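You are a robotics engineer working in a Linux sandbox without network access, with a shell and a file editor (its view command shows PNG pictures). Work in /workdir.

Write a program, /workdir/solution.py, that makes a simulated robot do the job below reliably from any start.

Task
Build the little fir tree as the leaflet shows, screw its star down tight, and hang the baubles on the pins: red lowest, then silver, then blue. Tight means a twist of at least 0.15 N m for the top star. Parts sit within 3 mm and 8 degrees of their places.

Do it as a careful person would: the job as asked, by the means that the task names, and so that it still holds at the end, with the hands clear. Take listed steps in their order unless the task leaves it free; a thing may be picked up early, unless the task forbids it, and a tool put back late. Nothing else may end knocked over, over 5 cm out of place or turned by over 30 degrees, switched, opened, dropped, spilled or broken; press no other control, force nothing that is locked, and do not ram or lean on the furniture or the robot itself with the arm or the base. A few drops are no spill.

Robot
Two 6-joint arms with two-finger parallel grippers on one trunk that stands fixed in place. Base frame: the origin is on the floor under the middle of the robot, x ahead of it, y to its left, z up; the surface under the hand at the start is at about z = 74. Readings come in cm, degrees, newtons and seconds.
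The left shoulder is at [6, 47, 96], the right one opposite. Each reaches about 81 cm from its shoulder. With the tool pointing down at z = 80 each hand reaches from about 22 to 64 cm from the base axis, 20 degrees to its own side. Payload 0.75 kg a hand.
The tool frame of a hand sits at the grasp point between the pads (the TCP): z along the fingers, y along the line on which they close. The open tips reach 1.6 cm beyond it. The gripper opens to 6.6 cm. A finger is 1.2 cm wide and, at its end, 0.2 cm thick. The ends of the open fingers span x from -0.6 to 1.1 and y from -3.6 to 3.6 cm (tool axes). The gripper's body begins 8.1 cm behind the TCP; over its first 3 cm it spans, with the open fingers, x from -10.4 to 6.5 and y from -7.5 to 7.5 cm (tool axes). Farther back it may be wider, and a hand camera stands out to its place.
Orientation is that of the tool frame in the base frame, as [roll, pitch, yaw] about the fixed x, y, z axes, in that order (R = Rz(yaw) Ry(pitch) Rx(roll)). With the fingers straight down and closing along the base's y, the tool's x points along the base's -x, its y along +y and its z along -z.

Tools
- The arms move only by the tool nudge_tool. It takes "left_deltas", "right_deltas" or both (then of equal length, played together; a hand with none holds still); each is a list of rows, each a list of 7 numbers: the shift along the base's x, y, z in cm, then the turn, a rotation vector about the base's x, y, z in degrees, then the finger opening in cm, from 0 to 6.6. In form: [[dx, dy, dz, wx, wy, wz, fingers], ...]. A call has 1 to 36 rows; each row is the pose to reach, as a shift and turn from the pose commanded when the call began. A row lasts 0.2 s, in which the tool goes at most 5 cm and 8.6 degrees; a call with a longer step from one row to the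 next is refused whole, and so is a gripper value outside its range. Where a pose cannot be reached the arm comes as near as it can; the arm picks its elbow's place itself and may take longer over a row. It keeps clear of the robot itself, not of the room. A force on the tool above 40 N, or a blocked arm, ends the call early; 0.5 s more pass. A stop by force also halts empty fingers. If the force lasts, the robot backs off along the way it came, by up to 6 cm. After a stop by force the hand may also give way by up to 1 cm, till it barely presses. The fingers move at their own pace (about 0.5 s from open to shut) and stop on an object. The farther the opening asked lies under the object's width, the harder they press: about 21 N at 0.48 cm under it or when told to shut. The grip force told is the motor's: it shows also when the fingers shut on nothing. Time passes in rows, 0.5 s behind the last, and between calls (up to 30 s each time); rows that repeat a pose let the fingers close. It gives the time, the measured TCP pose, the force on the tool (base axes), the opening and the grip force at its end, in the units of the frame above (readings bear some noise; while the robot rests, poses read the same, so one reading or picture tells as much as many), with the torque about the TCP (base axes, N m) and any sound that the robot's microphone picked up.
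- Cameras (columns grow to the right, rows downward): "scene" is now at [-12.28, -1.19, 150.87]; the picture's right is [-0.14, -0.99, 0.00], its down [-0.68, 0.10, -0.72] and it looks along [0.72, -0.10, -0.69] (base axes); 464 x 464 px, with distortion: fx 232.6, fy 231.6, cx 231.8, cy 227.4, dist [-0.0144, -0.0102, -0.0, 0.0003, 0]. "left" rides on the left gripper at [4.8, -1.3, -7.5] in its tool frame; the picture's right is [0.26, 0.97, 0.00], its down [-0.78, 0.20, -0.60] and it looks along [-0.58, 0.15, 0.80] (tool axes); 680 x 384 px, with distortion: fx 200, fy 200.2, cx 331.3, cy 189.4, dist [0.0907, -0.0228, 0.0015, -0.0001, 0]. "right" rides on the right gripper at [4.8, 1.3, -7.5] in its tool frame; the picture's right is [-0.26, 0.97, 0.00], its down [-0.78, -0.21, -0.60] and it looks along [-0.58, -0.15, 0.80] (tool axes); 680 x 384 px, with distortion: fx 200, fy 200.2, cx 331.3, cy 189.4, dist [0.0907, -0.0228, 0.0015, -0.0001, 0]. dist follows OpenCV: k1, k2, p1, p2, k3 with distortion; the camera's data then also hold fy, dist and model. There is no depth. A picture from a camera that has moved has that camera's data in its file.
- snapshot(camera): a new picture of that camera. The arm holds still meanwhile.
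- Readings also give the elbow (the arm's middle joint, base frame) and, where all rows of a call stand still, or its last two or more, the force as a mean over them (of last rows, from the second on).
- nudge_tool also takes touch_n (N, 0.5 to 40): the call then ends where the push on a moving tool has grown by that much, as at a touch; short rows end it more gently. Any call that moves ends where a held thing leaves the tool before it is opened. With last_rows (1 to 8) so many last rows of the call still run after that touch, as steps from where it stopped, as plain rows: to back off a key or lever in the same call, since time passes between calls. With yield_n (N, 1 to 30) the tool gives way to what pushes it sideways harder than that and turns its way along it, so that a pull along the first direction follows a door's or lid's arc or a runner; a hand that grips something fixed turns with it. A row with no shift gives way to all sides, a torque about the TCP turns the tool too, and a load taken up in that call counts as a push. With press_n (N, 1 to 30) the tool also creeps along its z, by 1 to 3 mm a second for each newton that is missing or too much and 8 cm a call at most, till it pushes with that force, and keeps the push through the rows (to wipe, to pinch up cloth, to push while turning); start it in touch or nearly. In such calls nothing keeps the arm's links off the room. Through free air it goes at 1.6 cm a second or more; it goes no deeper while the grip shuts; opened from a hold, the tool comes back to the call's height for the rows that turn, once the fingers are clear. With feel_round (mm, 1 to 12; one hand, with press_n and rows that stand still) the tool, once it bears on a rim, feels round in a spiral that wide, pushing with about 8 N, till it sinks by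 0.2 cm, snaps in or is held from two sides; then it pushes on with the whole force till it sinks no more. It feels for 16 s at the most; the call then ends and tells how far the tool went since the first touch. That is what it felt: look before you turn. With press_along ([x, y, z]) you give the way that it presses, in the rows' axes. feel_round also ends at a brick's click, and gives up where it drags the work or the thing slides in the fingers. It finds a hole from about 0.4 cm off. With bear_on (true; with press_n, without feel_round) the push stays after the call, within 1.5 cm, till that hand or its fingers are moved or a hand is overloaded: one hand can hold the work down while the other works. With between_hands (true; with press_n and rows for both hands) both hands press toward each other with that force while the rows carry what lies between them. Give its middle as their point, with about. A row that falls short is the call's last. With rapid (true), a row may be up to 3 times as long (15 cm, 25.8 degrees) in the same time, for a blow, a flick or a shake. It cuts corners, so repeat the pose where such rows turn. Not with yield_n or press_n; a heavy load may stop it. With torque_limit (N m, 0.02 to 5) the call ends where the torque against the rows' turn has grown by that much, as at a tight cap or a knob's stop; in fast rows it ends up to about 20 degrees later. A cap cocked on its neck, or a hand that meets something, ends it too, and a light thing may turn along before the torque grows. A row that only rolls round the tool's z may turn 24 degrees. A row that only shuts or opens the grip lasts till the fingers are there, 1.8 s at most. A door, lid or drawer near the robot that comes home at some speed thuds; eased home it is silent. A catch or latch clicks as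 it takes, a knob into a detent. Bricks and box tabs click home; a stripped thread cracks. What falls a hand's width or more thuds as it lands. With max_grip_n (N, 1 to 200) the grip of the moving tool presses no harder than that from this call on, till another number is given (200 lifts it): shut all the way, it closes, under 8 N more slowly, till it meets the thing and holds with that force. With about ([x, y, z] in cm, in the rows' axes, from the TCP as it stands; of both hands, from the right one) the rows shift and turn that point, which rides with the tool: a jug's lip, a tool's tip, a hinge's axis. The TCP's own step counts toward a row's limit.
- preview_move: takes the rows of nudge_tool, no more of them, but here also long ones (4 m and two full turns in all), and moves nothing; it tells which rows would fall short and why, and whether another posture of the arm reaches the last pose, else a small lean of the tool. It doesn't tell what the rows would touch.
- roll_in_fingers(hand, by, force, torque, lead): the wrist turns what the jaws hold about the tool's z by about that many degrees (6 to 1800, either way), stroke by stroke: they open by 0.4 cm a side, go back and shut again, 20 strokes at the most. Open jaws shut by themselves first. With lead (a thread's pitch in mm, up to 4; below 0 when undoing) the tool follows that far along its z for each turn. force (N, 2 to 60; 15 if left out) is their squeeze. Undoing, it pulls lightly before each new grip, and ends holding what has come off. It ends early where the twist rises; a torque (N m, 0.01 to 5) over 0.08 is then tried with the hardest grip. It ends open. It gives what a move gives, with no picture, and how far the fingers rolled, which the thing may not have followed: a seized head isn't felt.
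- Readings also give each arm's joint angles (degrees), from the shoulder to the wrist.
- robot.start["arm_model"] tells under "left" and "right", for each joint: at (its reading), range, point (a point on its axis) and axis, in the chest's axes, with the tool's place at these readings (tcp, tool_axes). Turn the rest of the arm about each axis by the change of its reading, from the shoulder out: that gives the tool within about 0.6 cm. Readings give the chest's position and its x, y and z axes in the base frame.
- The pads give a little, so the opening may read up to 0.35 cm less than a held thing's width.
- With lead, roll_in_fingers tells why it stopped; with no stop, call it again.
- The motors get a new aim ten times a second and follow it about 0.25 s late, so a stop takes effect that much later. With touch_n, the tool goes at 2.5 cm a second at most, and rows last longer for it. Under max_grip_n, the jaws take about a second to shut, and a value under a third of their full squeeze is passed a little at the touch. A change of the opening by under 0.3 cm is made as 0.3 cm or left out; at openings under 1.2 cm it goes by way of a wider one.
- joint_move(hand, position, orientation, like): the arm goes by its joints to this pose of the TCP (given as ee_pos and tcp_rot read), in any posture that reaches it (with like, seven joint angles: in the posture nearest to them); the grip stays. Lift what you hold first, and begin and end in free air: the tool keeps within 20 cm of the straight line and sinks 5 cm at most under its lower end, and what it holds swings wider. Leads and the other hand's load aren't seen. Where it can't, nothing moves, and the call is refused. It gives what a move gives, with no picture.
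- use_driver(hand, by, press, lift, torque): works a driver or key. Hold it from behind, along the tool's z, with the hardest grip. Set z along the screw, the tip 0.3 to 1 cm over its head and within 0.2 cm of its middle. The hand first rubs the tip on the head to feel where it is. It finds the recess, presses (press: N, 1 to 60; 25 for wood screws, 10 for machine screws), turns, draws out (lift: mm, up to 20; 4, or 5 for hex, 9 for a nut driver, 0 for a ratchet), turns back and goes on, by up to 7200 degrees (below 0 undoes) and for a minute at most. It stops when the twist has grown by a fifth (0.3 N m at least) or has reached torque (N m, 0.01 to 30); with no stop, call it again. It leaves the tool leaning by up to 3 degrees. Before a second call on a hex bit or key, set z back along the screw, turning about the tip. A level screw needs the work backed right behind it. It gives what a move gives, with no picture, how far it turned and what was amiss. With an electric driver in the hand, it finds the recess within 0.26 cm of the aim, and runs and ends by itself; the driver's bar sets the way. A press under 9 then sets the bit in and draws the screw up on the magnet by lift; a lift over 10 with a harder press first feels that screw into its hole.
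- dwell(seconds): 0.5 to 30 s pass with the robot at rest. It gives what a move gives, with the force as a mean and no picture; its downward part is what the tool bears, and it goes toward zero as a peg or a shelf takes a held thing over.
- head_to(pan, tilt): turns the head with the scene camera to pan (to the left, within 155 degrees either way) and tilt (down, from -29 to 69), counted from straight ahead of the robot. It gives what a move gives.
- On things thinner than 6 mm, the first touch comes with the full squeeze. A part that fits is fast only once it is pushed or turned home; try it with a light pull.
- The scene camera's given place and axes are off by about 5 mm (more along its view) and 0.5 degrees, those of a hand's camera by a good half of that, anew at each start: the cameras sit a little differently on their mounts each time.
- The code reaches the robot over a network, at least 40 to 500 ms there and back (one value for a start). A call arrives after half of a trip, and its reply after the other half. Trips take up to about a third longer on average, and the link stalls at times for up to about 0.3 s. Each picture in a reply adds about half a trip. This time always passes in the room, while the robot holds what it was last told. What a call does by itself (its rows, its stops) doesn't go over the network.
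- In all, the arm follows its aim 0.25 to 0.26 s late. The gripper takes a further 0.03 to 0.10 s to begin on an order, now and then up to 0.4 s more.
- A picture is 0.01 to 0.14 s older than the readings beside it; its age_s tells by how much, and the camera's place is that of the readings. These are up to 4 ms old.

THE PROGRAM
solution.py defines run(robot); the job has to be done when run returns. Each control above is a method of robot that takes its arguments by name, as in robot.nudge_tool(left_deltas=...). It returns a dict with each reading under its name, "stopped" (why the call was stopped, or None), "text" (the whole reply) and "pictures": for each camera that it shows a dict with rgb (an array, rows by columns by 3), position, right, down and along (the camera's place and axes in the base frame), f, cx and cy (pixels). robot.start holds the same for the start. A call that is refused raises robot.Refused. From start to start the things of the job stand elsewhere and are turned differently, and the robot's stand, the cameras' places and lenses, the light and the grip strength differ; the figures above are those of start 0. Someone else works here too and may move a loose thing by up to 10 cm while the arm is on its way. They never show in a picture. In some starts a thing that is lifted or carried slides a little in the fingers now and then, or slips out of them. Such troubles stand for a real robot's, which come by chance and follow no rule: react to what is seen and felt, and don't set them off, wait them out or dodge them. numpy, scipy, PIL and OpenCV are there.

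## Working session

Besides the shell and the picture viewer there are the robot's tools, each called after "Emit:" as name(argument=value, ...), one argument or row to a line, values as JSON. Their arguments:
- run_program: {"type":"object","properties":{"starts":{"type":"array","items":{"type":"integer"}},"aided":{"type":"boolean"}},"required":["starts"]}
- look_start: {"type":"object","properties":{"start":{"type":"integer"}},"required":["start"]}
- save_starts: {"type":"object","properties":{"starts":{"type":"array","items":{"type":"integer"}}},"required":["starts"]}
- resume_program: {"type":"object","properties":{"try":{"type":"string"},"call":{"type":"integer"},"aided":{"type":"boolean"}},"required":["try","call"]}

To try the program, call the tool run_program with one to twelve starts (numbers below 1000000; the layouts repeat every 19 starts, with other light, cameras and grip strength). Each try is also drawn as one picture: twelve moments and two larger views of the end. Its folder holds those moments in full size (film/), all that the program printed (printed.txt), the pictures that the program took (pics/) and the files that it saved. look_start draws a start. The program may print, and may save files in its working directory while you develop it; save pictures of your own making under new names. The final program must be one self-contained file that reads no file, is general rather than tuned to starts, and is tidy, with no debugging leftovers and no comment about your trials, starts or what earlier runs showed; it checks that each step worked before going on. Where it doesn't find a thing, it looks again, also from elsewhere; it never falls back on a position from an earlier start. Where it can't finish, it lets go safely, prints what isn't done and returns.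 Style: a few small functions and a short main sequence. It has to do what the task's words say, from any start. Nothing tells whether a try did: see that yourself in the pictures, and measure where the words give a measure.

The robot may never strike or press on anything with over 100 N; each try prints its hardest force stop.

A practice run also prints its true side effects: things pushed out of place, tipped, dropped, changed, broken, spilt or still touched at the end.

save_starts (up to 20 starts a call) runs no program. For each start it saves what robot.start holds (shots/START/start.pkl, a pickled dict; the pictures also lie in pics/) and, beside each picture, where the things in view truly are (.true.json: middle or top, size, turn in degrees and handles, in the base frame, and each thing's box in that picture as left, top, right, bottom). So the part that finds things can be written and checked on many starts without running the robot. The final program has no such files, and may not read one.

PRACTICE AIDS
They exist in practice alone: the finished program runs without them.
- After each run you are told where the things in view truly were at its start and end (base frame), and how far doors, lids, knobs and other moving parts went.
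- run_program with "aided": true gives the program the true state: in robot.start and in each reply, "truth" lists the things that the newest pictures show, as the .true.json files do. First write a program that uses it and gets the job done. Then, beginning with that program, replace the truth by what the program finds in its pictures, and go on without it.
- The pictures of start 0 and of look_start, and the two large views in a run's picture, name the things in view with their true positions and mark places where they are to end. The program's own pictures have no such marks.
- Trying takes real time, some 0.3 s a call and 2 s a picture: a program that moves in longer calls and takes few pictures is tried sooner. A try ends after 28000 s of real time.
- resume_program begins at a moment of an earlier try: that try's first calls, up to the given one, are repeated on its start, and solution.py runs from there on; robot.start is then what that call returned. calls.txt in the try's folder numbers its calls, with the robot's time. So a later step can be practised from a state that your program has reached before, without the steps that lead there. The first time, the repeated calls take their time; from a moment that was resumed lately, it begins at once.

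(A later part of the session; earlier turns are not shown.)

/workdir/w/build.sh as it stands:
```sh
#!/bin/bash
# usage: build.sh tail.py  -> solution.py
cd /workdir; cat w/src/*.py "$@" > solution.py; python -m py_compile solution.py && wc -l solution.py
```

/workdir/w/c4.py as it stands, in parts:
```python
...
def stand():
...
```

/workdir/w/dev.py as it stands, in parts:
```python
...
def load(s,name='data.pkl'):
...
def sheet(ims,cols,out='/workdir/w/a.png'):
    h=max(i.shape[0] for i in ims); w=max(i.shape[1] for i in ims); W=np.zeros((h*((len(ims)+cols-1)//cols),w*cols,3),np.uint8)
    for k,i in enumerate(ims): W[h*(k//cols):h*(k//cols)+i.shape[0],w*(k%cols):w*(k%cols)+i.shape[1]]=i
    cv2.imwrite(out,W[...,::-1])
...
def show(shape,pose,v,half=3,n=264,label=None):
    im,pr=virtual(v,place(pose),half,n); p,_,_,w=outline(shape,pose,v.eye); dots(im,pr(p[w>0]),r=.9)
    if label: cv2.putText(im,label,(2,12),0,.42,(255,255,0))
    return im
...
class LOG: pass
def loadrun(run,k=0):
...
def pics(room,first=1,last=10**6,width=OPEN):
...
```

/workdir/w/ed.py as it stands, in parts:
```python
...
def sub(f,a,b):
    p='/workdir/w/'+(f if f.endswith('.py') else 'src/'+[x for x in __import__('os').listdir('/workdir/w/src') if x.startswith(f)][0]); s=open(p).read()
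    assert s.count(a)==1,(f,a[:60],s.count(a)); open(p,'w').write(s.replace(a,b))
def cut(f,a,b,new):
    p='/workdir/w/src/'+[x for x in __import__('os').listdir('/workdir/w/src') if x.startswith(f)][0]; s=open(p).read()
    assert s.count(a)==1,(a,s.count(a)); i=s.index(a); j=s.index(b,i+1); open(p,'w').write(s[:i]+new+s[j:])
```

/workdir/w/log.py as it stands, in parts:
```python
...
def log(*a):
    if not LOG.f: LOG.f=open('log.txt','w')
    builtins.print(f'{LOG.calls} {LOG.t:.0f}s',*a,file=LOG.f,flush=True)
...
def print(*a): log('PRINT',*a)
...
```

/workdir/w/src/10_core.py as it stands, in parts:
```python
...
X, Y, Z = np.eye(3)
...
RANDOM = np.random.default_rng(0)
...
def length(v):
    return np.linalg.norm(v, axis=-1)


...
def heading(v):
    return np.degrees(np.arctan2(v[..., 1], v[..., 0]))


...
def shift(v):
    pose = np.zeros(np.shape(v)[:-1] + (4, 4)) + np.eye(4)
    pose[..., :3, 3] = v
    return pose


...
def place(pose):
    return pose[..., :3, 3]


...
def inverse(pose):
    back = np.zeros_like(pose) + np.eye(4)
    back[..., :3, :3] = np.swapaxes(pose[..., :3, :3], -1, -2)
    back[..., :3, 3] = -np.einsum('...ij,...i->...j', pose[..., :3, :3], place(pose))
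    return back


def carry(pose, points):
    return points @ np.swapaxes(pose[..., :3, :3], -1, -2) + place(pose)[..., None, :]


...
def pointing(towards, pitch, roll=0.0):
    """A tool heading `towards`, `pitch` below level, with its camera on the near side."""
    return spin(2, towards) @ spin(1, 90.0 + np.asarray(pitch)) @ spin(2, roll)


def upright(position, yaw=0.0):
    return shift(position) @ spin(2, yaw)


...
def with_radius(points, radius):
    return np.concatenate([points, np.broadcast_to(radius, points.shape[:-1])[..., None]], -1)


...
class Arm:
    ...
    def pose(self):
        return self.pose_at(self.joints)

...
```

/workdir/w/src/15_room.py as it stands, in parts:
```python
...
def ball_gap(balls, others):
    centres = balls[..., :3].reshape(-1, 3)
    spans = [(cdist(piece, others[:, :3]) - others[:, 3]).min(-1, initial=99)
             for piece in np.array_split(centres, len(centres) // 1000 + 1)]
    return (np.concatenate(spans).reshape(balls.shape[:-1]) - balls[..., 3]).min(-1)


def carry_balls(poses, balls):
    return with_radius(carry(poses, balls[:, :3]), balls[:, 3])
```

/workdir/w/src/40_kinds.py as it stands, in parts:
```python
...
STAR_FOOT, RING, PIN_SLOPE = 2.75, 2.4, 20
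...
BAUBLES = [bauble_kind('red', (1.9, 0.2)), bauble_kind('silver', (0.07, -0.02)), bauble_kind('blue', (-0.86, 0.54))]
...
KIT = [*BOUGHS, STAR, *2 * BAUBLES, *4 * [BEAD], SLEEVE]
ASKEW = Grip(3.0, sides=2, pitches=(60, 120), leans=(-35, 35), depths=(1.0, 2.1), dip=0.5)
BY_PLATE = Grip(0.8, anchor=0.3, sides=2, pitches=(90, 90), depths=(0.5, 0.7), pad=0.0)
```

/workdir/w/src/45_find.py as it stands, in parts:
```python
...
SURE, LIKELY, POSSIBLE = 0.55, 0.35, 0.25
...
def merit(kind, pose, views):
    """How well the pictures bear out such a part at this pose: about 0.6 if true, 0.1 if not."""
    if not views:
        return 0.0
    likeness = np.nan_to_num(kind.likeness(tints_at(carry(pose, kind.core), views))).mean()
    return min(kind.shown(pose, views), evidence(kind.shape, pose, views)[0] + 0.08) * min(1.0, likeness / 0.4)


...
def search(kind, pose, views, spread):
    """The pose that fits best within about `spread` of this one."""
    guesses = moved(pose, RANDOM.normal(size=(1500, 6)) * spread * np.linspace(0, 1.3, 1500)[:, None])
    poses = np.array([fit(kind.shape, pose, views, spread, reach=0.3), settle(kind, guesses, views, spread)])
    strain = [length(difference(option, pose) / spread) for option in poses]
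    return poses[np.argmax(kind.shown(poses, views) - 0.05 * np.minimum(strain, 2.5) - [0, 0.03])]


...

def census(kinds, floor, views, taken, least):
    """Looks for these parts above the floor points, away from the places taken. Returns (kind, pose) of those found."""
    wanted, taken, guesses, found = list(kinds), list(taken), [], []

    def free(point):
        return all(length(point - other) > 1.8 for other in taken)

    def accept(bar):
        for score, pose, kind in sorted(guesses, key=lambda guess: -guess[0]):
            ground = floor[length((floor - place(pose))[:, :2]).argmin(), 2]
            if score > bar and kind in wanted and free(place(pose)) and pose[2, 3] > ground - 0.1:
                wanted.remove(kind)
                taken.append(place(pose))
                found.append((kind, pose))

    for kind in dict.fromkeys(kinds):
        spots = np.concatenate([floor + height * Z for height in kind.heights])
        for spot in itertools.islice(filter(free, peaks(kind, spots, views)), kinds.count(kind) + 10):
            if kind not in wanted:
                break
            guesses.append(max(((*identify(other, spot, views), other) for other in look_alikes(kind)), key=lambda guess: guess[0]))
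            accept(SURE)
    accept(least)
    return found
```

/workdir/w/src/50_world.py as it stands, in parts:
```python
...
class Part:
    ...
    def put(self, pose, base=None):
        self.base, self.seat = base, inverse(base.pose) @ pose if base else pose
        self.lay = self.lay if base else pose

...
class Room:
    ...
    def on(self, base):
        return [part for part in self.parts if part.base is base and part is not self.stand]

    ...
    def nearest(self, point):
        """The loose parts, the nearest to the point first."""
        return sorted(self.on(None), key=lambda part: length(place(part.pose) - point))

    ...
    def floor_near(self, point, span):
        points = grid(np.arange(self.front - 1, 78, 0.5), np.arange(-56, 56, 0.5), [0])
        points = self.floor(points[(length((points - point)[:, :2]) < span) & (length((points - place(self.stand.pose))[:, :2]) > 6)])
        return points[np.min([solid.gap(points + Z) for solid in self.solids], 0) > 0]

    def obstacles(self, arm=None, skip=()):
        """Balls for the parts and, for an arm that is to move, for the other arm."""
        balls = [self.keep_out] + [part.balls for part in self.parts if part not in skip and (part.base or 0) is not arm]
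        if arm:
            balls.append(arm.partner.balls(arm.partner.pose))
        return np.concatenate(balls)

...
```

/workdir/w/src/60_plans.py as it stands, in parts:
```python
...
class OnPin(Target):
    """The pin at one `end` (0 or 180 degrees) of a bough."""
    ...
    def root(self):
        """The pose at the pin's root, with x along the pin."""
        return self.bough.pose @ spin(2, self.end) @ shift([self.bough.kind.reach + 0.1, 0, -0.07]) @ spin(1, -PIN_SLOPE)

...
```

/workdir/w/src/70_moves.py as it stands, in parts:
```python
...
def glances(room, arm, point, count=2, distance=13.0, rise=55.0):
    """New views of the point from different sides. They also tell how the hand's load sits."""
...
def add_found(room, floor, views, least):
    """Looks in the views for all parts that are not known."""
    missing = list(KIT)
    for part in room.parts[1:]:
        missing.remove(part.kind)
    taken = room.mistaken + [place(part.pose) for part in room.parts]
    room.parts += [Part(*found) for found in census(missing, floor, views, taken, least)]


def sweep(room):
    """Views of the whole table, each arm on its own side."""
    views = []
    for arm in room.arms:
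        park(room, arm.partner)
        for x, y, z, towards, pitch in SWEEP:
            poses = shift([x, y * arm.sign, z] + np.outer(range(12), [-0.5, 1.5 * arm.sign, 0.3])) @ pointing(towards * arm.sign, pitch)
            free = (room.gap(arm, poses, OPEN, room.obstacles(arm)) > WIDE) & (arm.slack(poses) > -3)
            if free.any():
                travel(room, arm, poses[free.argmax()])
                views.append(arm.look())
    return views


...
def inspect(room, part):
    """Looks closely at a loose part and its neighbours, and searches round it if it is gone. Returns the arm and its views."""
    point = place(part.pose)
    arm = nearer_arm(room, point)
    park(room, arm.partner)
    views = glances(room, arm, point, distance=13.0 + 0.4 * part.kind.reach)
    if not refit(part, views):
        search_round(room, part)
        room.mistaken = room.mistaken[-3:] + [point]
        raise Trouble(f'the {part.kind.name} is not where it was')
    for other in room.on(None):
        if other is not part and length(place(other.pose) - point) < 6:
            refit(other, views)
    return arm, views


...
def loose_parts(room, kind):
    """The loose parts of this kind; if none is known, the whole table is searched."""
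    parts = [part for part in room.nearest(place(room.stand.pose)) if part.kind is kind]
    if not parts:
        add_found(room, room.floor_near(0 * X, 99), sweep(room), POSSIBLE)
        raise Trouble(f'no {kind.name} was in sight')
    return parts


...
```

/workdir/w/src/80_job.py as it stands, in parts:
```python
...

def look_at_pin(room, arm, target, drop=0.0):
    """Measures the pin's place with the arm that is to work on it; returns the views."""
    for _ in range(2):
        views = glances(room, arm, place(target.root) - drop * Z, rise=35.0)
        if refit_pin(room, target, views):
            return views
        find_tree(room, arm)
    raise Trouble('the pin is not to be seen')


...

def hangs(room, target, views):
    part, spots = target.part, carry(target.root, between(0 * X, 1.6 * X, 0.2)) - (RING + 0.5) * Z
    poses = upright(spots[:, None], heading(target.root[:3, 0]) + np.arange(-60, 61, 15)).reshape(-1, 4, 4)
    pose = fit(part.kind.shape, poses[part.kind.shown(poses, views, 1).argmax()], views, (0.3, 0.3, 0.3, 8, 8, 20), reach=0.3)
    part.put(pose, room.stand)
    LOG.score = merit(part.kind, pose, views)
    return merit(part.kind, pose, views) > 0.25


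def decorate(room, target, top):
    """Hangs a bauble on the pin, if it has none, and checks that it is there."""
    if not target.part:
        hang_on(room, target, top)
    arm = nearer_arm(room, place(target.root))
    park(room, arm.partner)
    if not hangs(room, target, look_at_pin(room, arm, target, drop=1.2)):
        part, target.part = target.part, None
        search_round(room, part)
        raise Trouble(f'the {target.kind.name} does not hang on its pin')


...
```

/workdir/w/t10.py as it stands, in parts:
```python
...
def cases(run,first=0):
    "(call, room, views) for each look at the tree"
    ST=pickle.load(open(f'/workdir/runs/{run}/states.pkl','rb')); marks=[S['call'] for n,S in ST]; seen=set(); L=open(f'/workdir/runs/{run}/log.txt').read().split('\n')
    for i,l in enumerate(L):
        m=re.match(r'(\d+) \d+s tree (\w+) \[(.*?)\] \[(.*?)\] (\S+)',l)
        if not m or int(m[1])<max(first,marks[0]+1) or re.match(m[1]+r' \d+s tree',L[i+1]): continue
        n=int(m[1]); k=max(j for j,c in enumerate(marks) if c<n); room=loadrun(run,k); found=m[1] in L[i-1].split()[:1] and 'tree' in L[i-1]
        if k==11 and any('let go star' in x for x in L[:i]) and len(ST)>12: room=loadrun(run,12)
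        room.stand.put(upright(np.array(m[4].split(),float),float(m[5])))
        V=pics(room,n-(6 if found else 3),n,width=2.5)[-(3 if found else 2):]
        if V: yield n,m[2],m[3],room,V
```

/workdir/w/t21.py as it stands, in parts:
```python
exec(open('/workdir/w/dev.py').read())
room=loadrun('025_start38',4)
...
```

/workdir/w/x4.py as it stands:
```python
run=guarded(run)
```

```bash
cd /workdir; for d in runs/019* runs/024* runs/025*; do grep -n -A9 -B3 "left the tool\|leaves the tool\|has left" $d/log.txt | grep -E "left the tool|held |found|PRINT" | cut -c1-200 | sed "s|^|$(basename $d) |" | head -12; done
```

```text
019_start22 151-434 920s held star 1 0.43 [ -0.12  -0.01  -0.24  -0.01 -13.21  -0.34]
019_start22 153-440 936s held star 3 0.42 [ 0.08 -0.01 -0.24 -0.02 -1.36 -0.31]
019_start22 154:444 946s   !! nudge_tool stopped in row 2 (right hand): the held thing left the tool; the commanded pose is now the measured one []
019_start22 156-448 949s held star 2 0.53 [-0.24 -0.03  1.85 -1.28 -1.54  0.34]
019_start22 159-453 964s held star 2 0.34 [ 0.01  0.   -0.04 -0.02  0.41  0.03]
019_start22 161-455 970s held star 1 0.22 [-0.02  0.   -0.04  0.22  1.32  0.12]
024_start41 157:425 895s   !! nudge_tool stopped in row 5 (right hand): the held thing left the tool; the commanded pose is now the measured one []
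024_start41 158:425 895s PRINT the right arm stopped in row 5 (right hand): the held thing left the tool; the commanded pose is now the measured one
024_start41 162-438 917s held star 1 0.52 [ 0.2   0.   -0.11 -2.16 -1.71  0.37]
024_start41 164-446 935s held star 3 0.61 [-0.17 -0.    0.07 -0.55  0.68 -0.13]
024_start41 167-453 950s held star 1 0.10 [ 0.03 -0.    0.03  0.12  0.56 -0.11]
025_start46 61-211 477s held long bough 1 0.49 [-0.2   0.    0.17  0.07  0.   -0.13]
025_start46 63:212 483s   !! nudge_tool stopped in row 20 (left hand): the held thing left the tool; the commanded pose is now the measured one ['heard: thud']
025_start46 64:212 483s PRINT the left arm stopped in row 20 (left hand): the held thing left the tool; the commanded pose is now the measured one
025_start46 65-226 513s found 18 [('long bough', [39.1, 14.0, 74.4])]
025_start46 69-236 534s held long bough 1 0.46 [ 0.1   0.    0.12 -0.    0.37 -0.04]
025_start46 71-240 542s held long bough 2 0.59 [-0.01 -0.    0.04 -0.03 -0.34  0.02]
```

```bash
cd /workdir; export OMP_NUM_THREADS=1 OPENBLAS_NUM_THREADS=1; cat > w/t22.py <<'E'
exec(open('/workdir/w/dev.py').read())
room=loadrun('025_start43',13)
V=pics(room,608,646,width=3.9)
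print([v.n for v in V])
ims=[cv2.resize(v.rgb,None,fx=.6,fy=.6,interpolation=cv2.INTER_AREA) for v in V]
for im,v in zip(ims,V): cv2.putText(im,str(v.n),(2,12),0,.5,(255,255,0))
sheet(ims[:12],4)
E
python w/t22.py
```

```text
[608, 610, 612, 614, 617, 619, 620, 623, 625, 628, 633, 635, 637, 639, 642, 644, 646]
```

View /workdir/w/a.png

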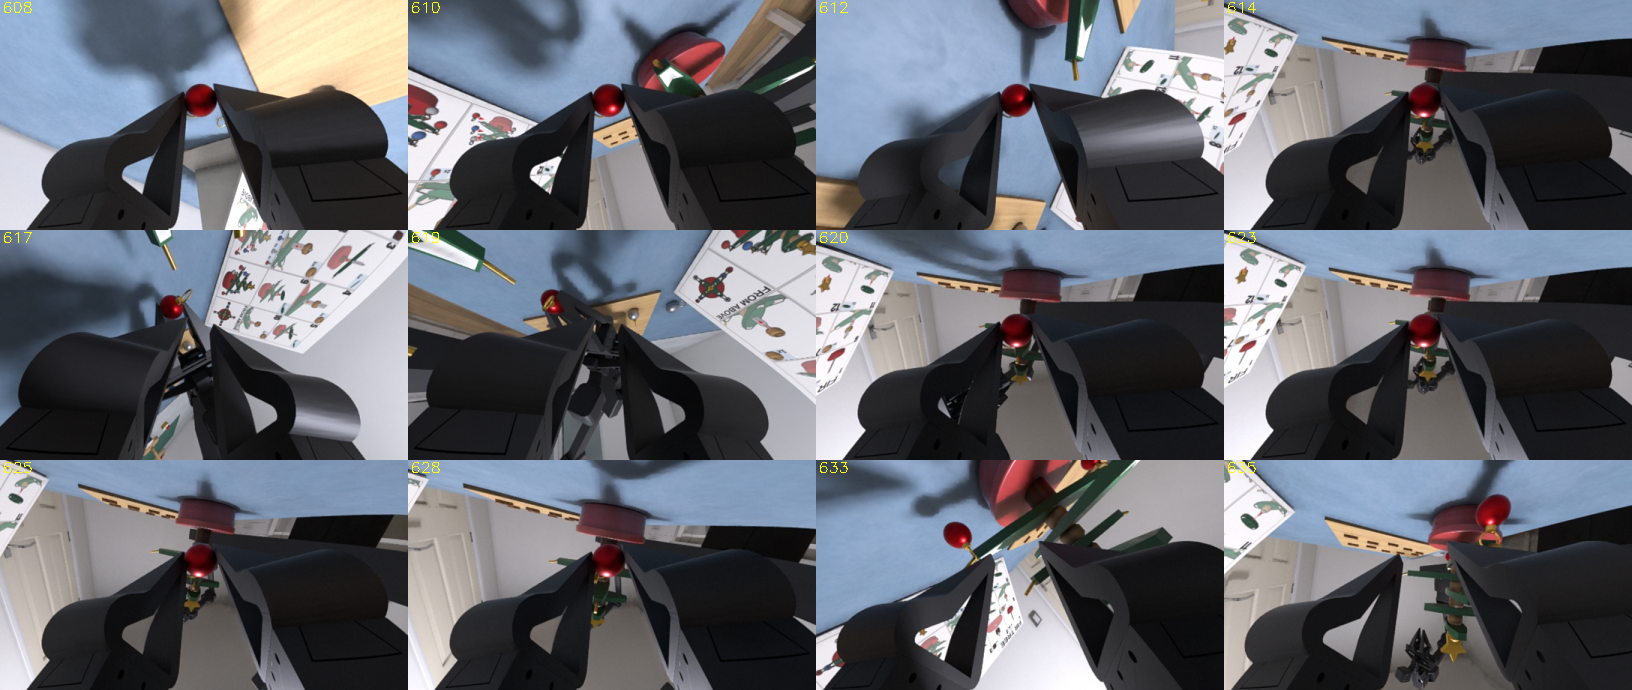

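```bash
cd /workdir; export OMP_NUM_THREADS=1 OPENBLAS_NUM_THREADS=1; grep -h "hangs " runs/024*/log.txt runs/025*/log.txt | awk '{print $5}' | sort | uniq -c | tr '\n' ' '; python - <<'E'
import numpy as np,cv2
t=list(np.load('/workdir/runs/025_start43/tiles.npz',allow_pickle=True)['t'])[-12:]
T=[cv2.resize(cv2.imdecode(np.asarray(x,np.uint8),1),None,fx=1.3,fy=1.3) for x in t]
W=np.vstack([np.hstack(T[:6]),np.hstack(T[6:])]); cv2.imwrite('/workdir/w/a.png',W[...,::-1])
E
```

```text
      1 0.25       1 0.34       3 0.37       1 0.38       2 0.39       2 0.40       2 0.42       5 0.43       8 0.44      12 0.45       1 0.46       4 0.47       8 0.48       4 0.49       7 0.50       6 0.51       9 0.52       7 0.53       8 0.54       3 0.55       5 0.57       2 0.58       3 0.59       4 0.60       1 0.61       1 0.63 
```

View /workdir/w/a.png

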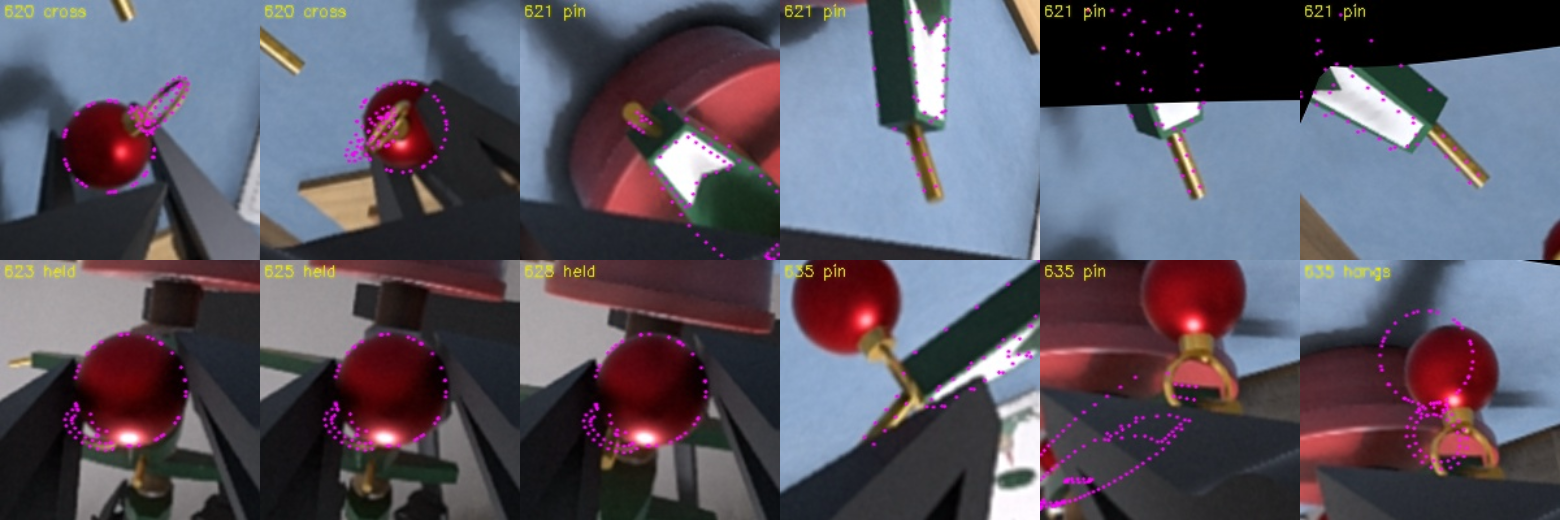

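```bash
cd /workdir; export OMP_NUM_THREADS=1 OPENBLAS_NUM_THREADS=1; cat w/t6.py; for s in 45 46; do grep -E "PRINT|found|False" runs/025_start$s/log.txt | cut -c1-200; done; cat > w/t23.py <<'E'
exec(open('/workdir/w/dev.py').read())
ims=[]
for run in ('025_start45','025_start46'):
    room=loadrun(run,0); V=pics(room,1,room.call)
    R=loadrun(run,-1)
    for p in room.parts:
        if p.kind is BAUBLES[1]:
            c=nearest(V,place(p.pose)); print(run,place(p.pose),merit(p.kind,p.pose,c))
            for v in c[:3]: ims.append(show(p.kind.shape,p.pose,v,4))
sheet(ims,6)
E
python w/t23.py
```

```text
exec(open('/workdir/w/dev.py').read())
import resource
for run in sys.argv[1:]:
    room=loadrun(run); V=pics(room)[:36]; t0=time.time()
    for a in room.arms: a.level=np.eye(4); a.gains=np.ones(3,np.float32)
    for v in V: v.locate()
    for a in room.arms: balance(a,[v for v in V if v.arm is a])
    room.solids[2:]=[]; room.parts[1:]=[]; map_furniture(room,V); t1=time.time()
    add_found(room,room.floor_near(0*X,99),V,POSSIBLE)
    print(run,[a.gains for a in room.arms],room.front,room.solids[-1].hull.points[0],len(room.parts),'%.0f %.0f s'%(t1-t0,time.time()-t1),resource.getrusage(0).ru_maxrss//1000,'MB')
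    print(*[f'{p.kind.name[:4]}{100*merit(p.kind,p.pose,nearest(V,place(p.pose))):.0f}' for p in room.parts[1:]])
77 127s found 18 
672 1461s refit silver bauble False 0.03 [59.35 33.81 75.62] [0. 0. 0. 0. 0. 0.]
683 1486s found 17 []
683 1486s PRINT the silver bauble is not where it was
774 1643s found 18 [('silver bauble', [62.4, -34.7, 75.3])]
774 1643s PRINT no silver bauble was in sight
973 2158s PRINT The tree is built and decorated.
77 140s found 18 
141 315s refit short bough False 0.00 [50.83 31.54 75.91] [0. 0. 0. 0. 0. 0.]
212 483s PRINT the left arm stopped in row 20 (left hand): the held thing left the tool; the commanded pose is now the measured one
226 513s found 18 [('long bough', [39.1, 14.0, 74.4])]
628 1443s tree False [0.27 0.24 0.34] [36.87  5.18 73.9 ] 77.0 [0. 0. 0. 0.]
697 1616s refit silver bauble False 0.02 [62.19 30.57 75.58] [0. 0. 0. 0. 0. 0.]
708 1644s found 17 []
708 1644s PRINT the silver bauble is not where it was
803 1833s found 18 [('silver bauble', [44.7, -16.4, 75.3])]
803 1833s PRINT no silver bauble was in sight
961 2244s PRINT The tree is built and decorated.
025_start45 [ 31.74 -41.88  75.97] 0.4233824040347067
025_start45 [59.35 33.81 75.62] 0.37885356335475473
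025_start46 [ 54.94 -41.54  76.06] 0.5209669095621506
025_start46 [62.19 30.57 75.58] 0.3539003648994746
```

View /workdir/w/a.png

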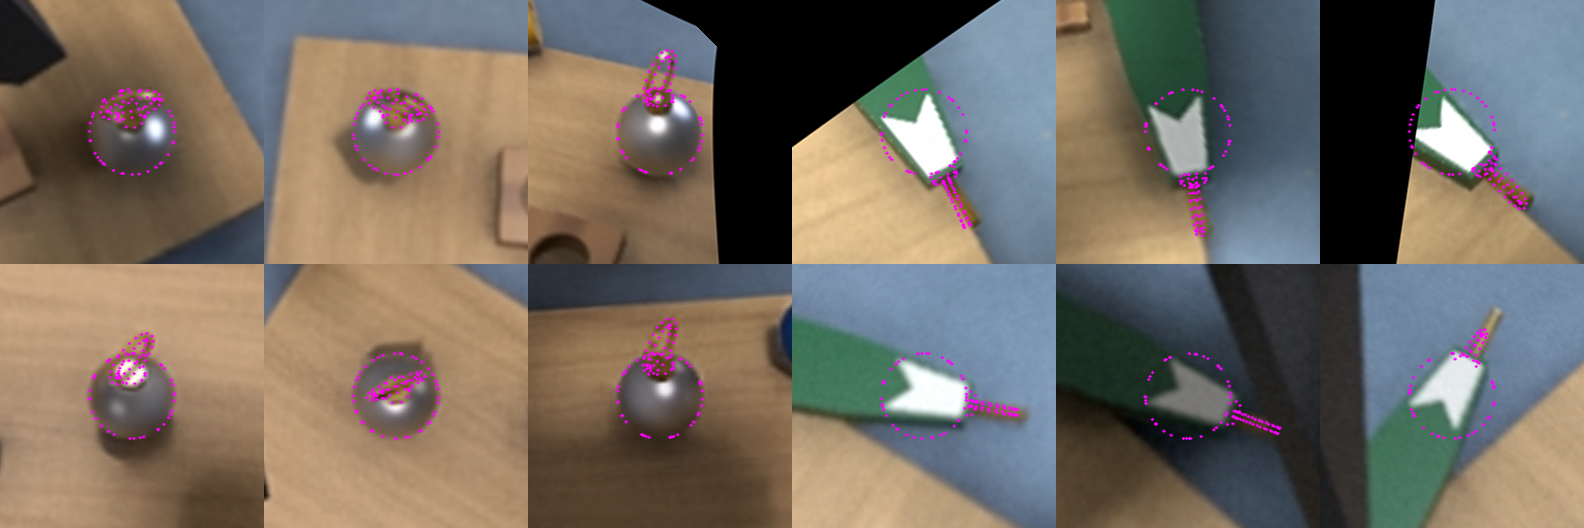

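```bash
cd /workdir; export OMP_NUM_THREADS=1 OPENBLAS_NUM_THREADS=1; cat w/ed.py; cat > w/p1.py <<'E'
exec(open('/workdir/w/ed.py').read())
sub('40',"leans=(-35, 35)","leans=(-12, 12)")
cut('45',"def census(","    def accept(bar):",'''def census(kinds, floor, views, taken, least):
    """Looks for these parts above the floor points, outside the balls `taken`. Returns (kind, pose) of those found."""
    wanted, taken, guesses, found = list(kinds), list(taken), [], []

    def free(point):
        return ball_gap(with_radius(point[None], 0.35), np.array(taken)) > 0

''')
sub('45',"taken.append(place(pose))","taken.extend(carry_balls(pose, kind.balls))")
sub('70',"taken = room.mistaken + [place(part.pose) for part in room.parts]","taken = [*room.obstacles(), *room.mistaken]")
sub('70',"room.mistaken = room.mistaken[-3:] + [point]","room.mistaken.append([*point, 1.5])")
sub('70','''def sweep(room):
    """Views of the whole table, each arm on its own side."""''','''def sweep(room, stray=0.0):
    """Views of the whole table, each arm on its own side, from about `stray` off the usual places."""''')
sub('70','''            poses = shift([x, y * arm.sign, z] + np.outer(range(12), [-0.5, 1.5 * arm.sign, 0.3])) @ pointing(towards * arm.sign, pitch)
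''','''            start = [x, y * arm.sign, z] + stray * RANDOM.uniform([-1, -1, 0], 1)
            poses = shift(start + np.outer(range(12), [-0.5, 1.5 * arm.sign, 0.3])) @ pointing(towards * arm.sign, pitch)
''')
sub('70','''        add_found(room, room.floor_near(0 * X, 99), sweep(room), POSSIBLE)
''','''        add_found(room, room.floor_near(0 * X, 99), sweep(room, stray=4.0), POSSIBLE)
        if kind not in [part.kind for part in room.on(None)]:
            room.mistaken = []
''')
sub('80',"def look_at_pin(room, arm, target, drop=0.0):","def look_at_pin(room, arm, target, count=2, drop=0.0):")
sub('80',"views = glances(room, arm, place(target.root) - drop * Z, rise=35.0)","views = glances(room, arm, place(target.root) - drop * Z, count, rise=35.0)")
cut('80',"def hangs(","def decorate(",'''def hangs(room, target, views):
    """Tells whether the views show the target's bauble hanging from its pin."""
    part = target.part
    below = upright(carry(target.root, 0.3 * X[None])[0] - (RING + 0.5) * Z, heading(target.root[:3, 0]))
    part.put(search(part.kind, below, views, (0.5, 0.5, 0.3, 6, 6, 25)), room.stand)
    LOG.score = merit(part.kind, part.pose, views)
    return merit(part.kind, part.pose, views) > 0.28


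''')
sub('80',"    if not hangs(room, target, look_at_pin(room, arm, target, drop=1.2)):","    if not any(hangs(room, target, look_at_pin(room, arm, target, count, drop=1.2)) for count in (2, 4)):")
E
python w/p1.py; cat > w/t24.py <<'E'
exec(open('/workdir/w/dev.py').read())
# hangs: true and false cases
room=loadrun('025_start43',13)
import re
for run in ('025_start43','025_start40','025_start47'):
    L=open(f'/workdir/runs/{run}/log.txt').read().split('\n')
    ST=pickle.load(open(f'/workdir/runs/{run}/states.pkl','rb'))
    for k,(name,S) in enumerate(ST):
        if 'decorate' not in name or k>18 or 'FAIL' in name: continue
        room=loadrun(run,k); tier=(k-13)//2; kind=BAUBLES[tier]
        V=pics(room,room.call-3,room.call,3.9)
        t=OnPin(room,tier); hung=[p for p in room.on(room.stand) if p.kind is kind]
        t.part=min(hung,key=lambda p:length(place(p.pose)-V[-1].eye))
        t.end=0 if length(place(t.root)-place(t.part.pose))<5 else 180
        a=hangs(room,t,V); s=LOG.score; off=place(inverse(t.root)@t.part.pose@shift(RING*Z))
        room.stand.put(shift([.45,.3,-.25])@room.stand.pose); b=hangs(room,t,V); s2=LOG.score; room.stand.put(shift([-.45,-.3,.25])@room.stand.pose)
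        l=[int(x.split()[0]) for x in L if ' bough True' in x and 'refit' not in x and ST[k-1][1]['call']<int(x.split()[0])<room.call]
        W=pics(room,l[0]-3,l[0],2.5); c=hangs(room,t,W)
        print(run,name,'%.2f'%s,off,'shifted %.2f'%s2,'empty %.2f'%LOG.score)
E
python w/t24.py; python w/t6.py 025_start45 025_start46
```

```text
import sys
def sub(f,a,b):
    p='/workdir/w/'+(f if f.endswith('.py') else 'src/'+[x for x in __import__('os').listdir('/workdir/w/src') if x.startswith(f)][0]); s=open(p).read()
    assert s.count(a)==1,(f,a[:60],s.count(a)); open(p,'w').write(s.replace(a,b))
def cut(f,a,b,new):
    p='/workdir/w/src/'+[x for x in __import__('os').listdir('/workdir/w/src') if x.startswith(f)][0]; s=open(p).read()
    assert s.count(a)==1,(a,s.count(a)); i=s.index(a); j=s.index(b,i+1); open(p,'w').write(s[:i]+new+s[j:])
025_start43 14 decorate red bauble 0.47 [-0.18 -0.02 -0.36] shifted 0.43 empty 0.00
025_start40 14 decorate red bauble 0.59 [-0.06 -0.28 -0.28] shifted 0.59 empty 0.00
025_start40 15 decorate red bauble 0.53 [-0.11  0.01 -0.41] shifted 0.53 empty 0.00
025_start40 16 decorate silver bauble 0.44 [-0.07  0.01 -0.4 ] shifted 0.46 empty 0.04
025_start40 17 decorate silver bauble 0.57 [-0.13 -0.06 -0.4 ] shifted 0.57 empty 0.01
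025_start40 18 decorate blue bauble 0.48 [ 0.08  0.26 -0.35] shifted 0.50 empty 0.01
025_start40 19 decorate blue bauble 0.51 [-0.09 -0.06 -0.36] shifted 0.48 empty 0.00
025_start47 14 decorate red bauble 0.60 [-0.17  0.   -0.34] shifted 0.57 empty 0.00
025_start47 15 decorate red bauble 0.50 [ 0.01  0.11 -0.45] shifted 0.59 empty 0.00
025_start47 16 decorate silver bauble 0.45 [-0.13 -0.05 -0.36] shifted 0.44 empty 0.01
025_start47 17 decorate silver bauble 0.52 [-0.15  0.07 -0.36] shifted 0.52 empty 0.00
025_start47 18 decorate blue bauble 0.46 [ 0.1  -0.01 -0.39] shifted 0.50 empty 0.00
025_start47 19 decorate blue bauble 0.47 [-0.1  -0.32 -0.35] shifted 0.47 empty 0.00
025_start45 [array([1.02, 1.  , 1.02], dtype=float32), array([1.  , 1.02, 1.04], dtype=float32)] 25.0 [ 61.5 -20.   69.8] 18 1 49 s 373 MB
shor68 shor69 long66 medi61 long57 star69 bead83 bead70 bead72 slee73 blue55 red 53 red 53 blue48 bead45 silv45 silv41
025_start46 [array([1.03, 1.01, 1.  ], dtype=float32), array([1.  , 1.04, 1.04], dtype=float32)] 24.5 [ 62.  -24.5  69.8] 18 1 44 s 582 MB
shor67 long62 medi65 long61 shor67 red 61 blue56 blue60 bead83 bead75 bead75 bead71 slee73 silv53 red 52 star44 silv33
```

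```bash
cd /workdir; python - <<'E'
exec(open('/workdir/w/ed.py').read())
sub('80',"return merit(part.kind, part.pose, views) > 0.28","return merit(part.kind, part.pose, views) > 0.2")
E
w/build.sh w/log.py w/x4.py; python -c "import ast;ast.parse(open('solution.py').read())"
```

```text
2199 solution.py
```

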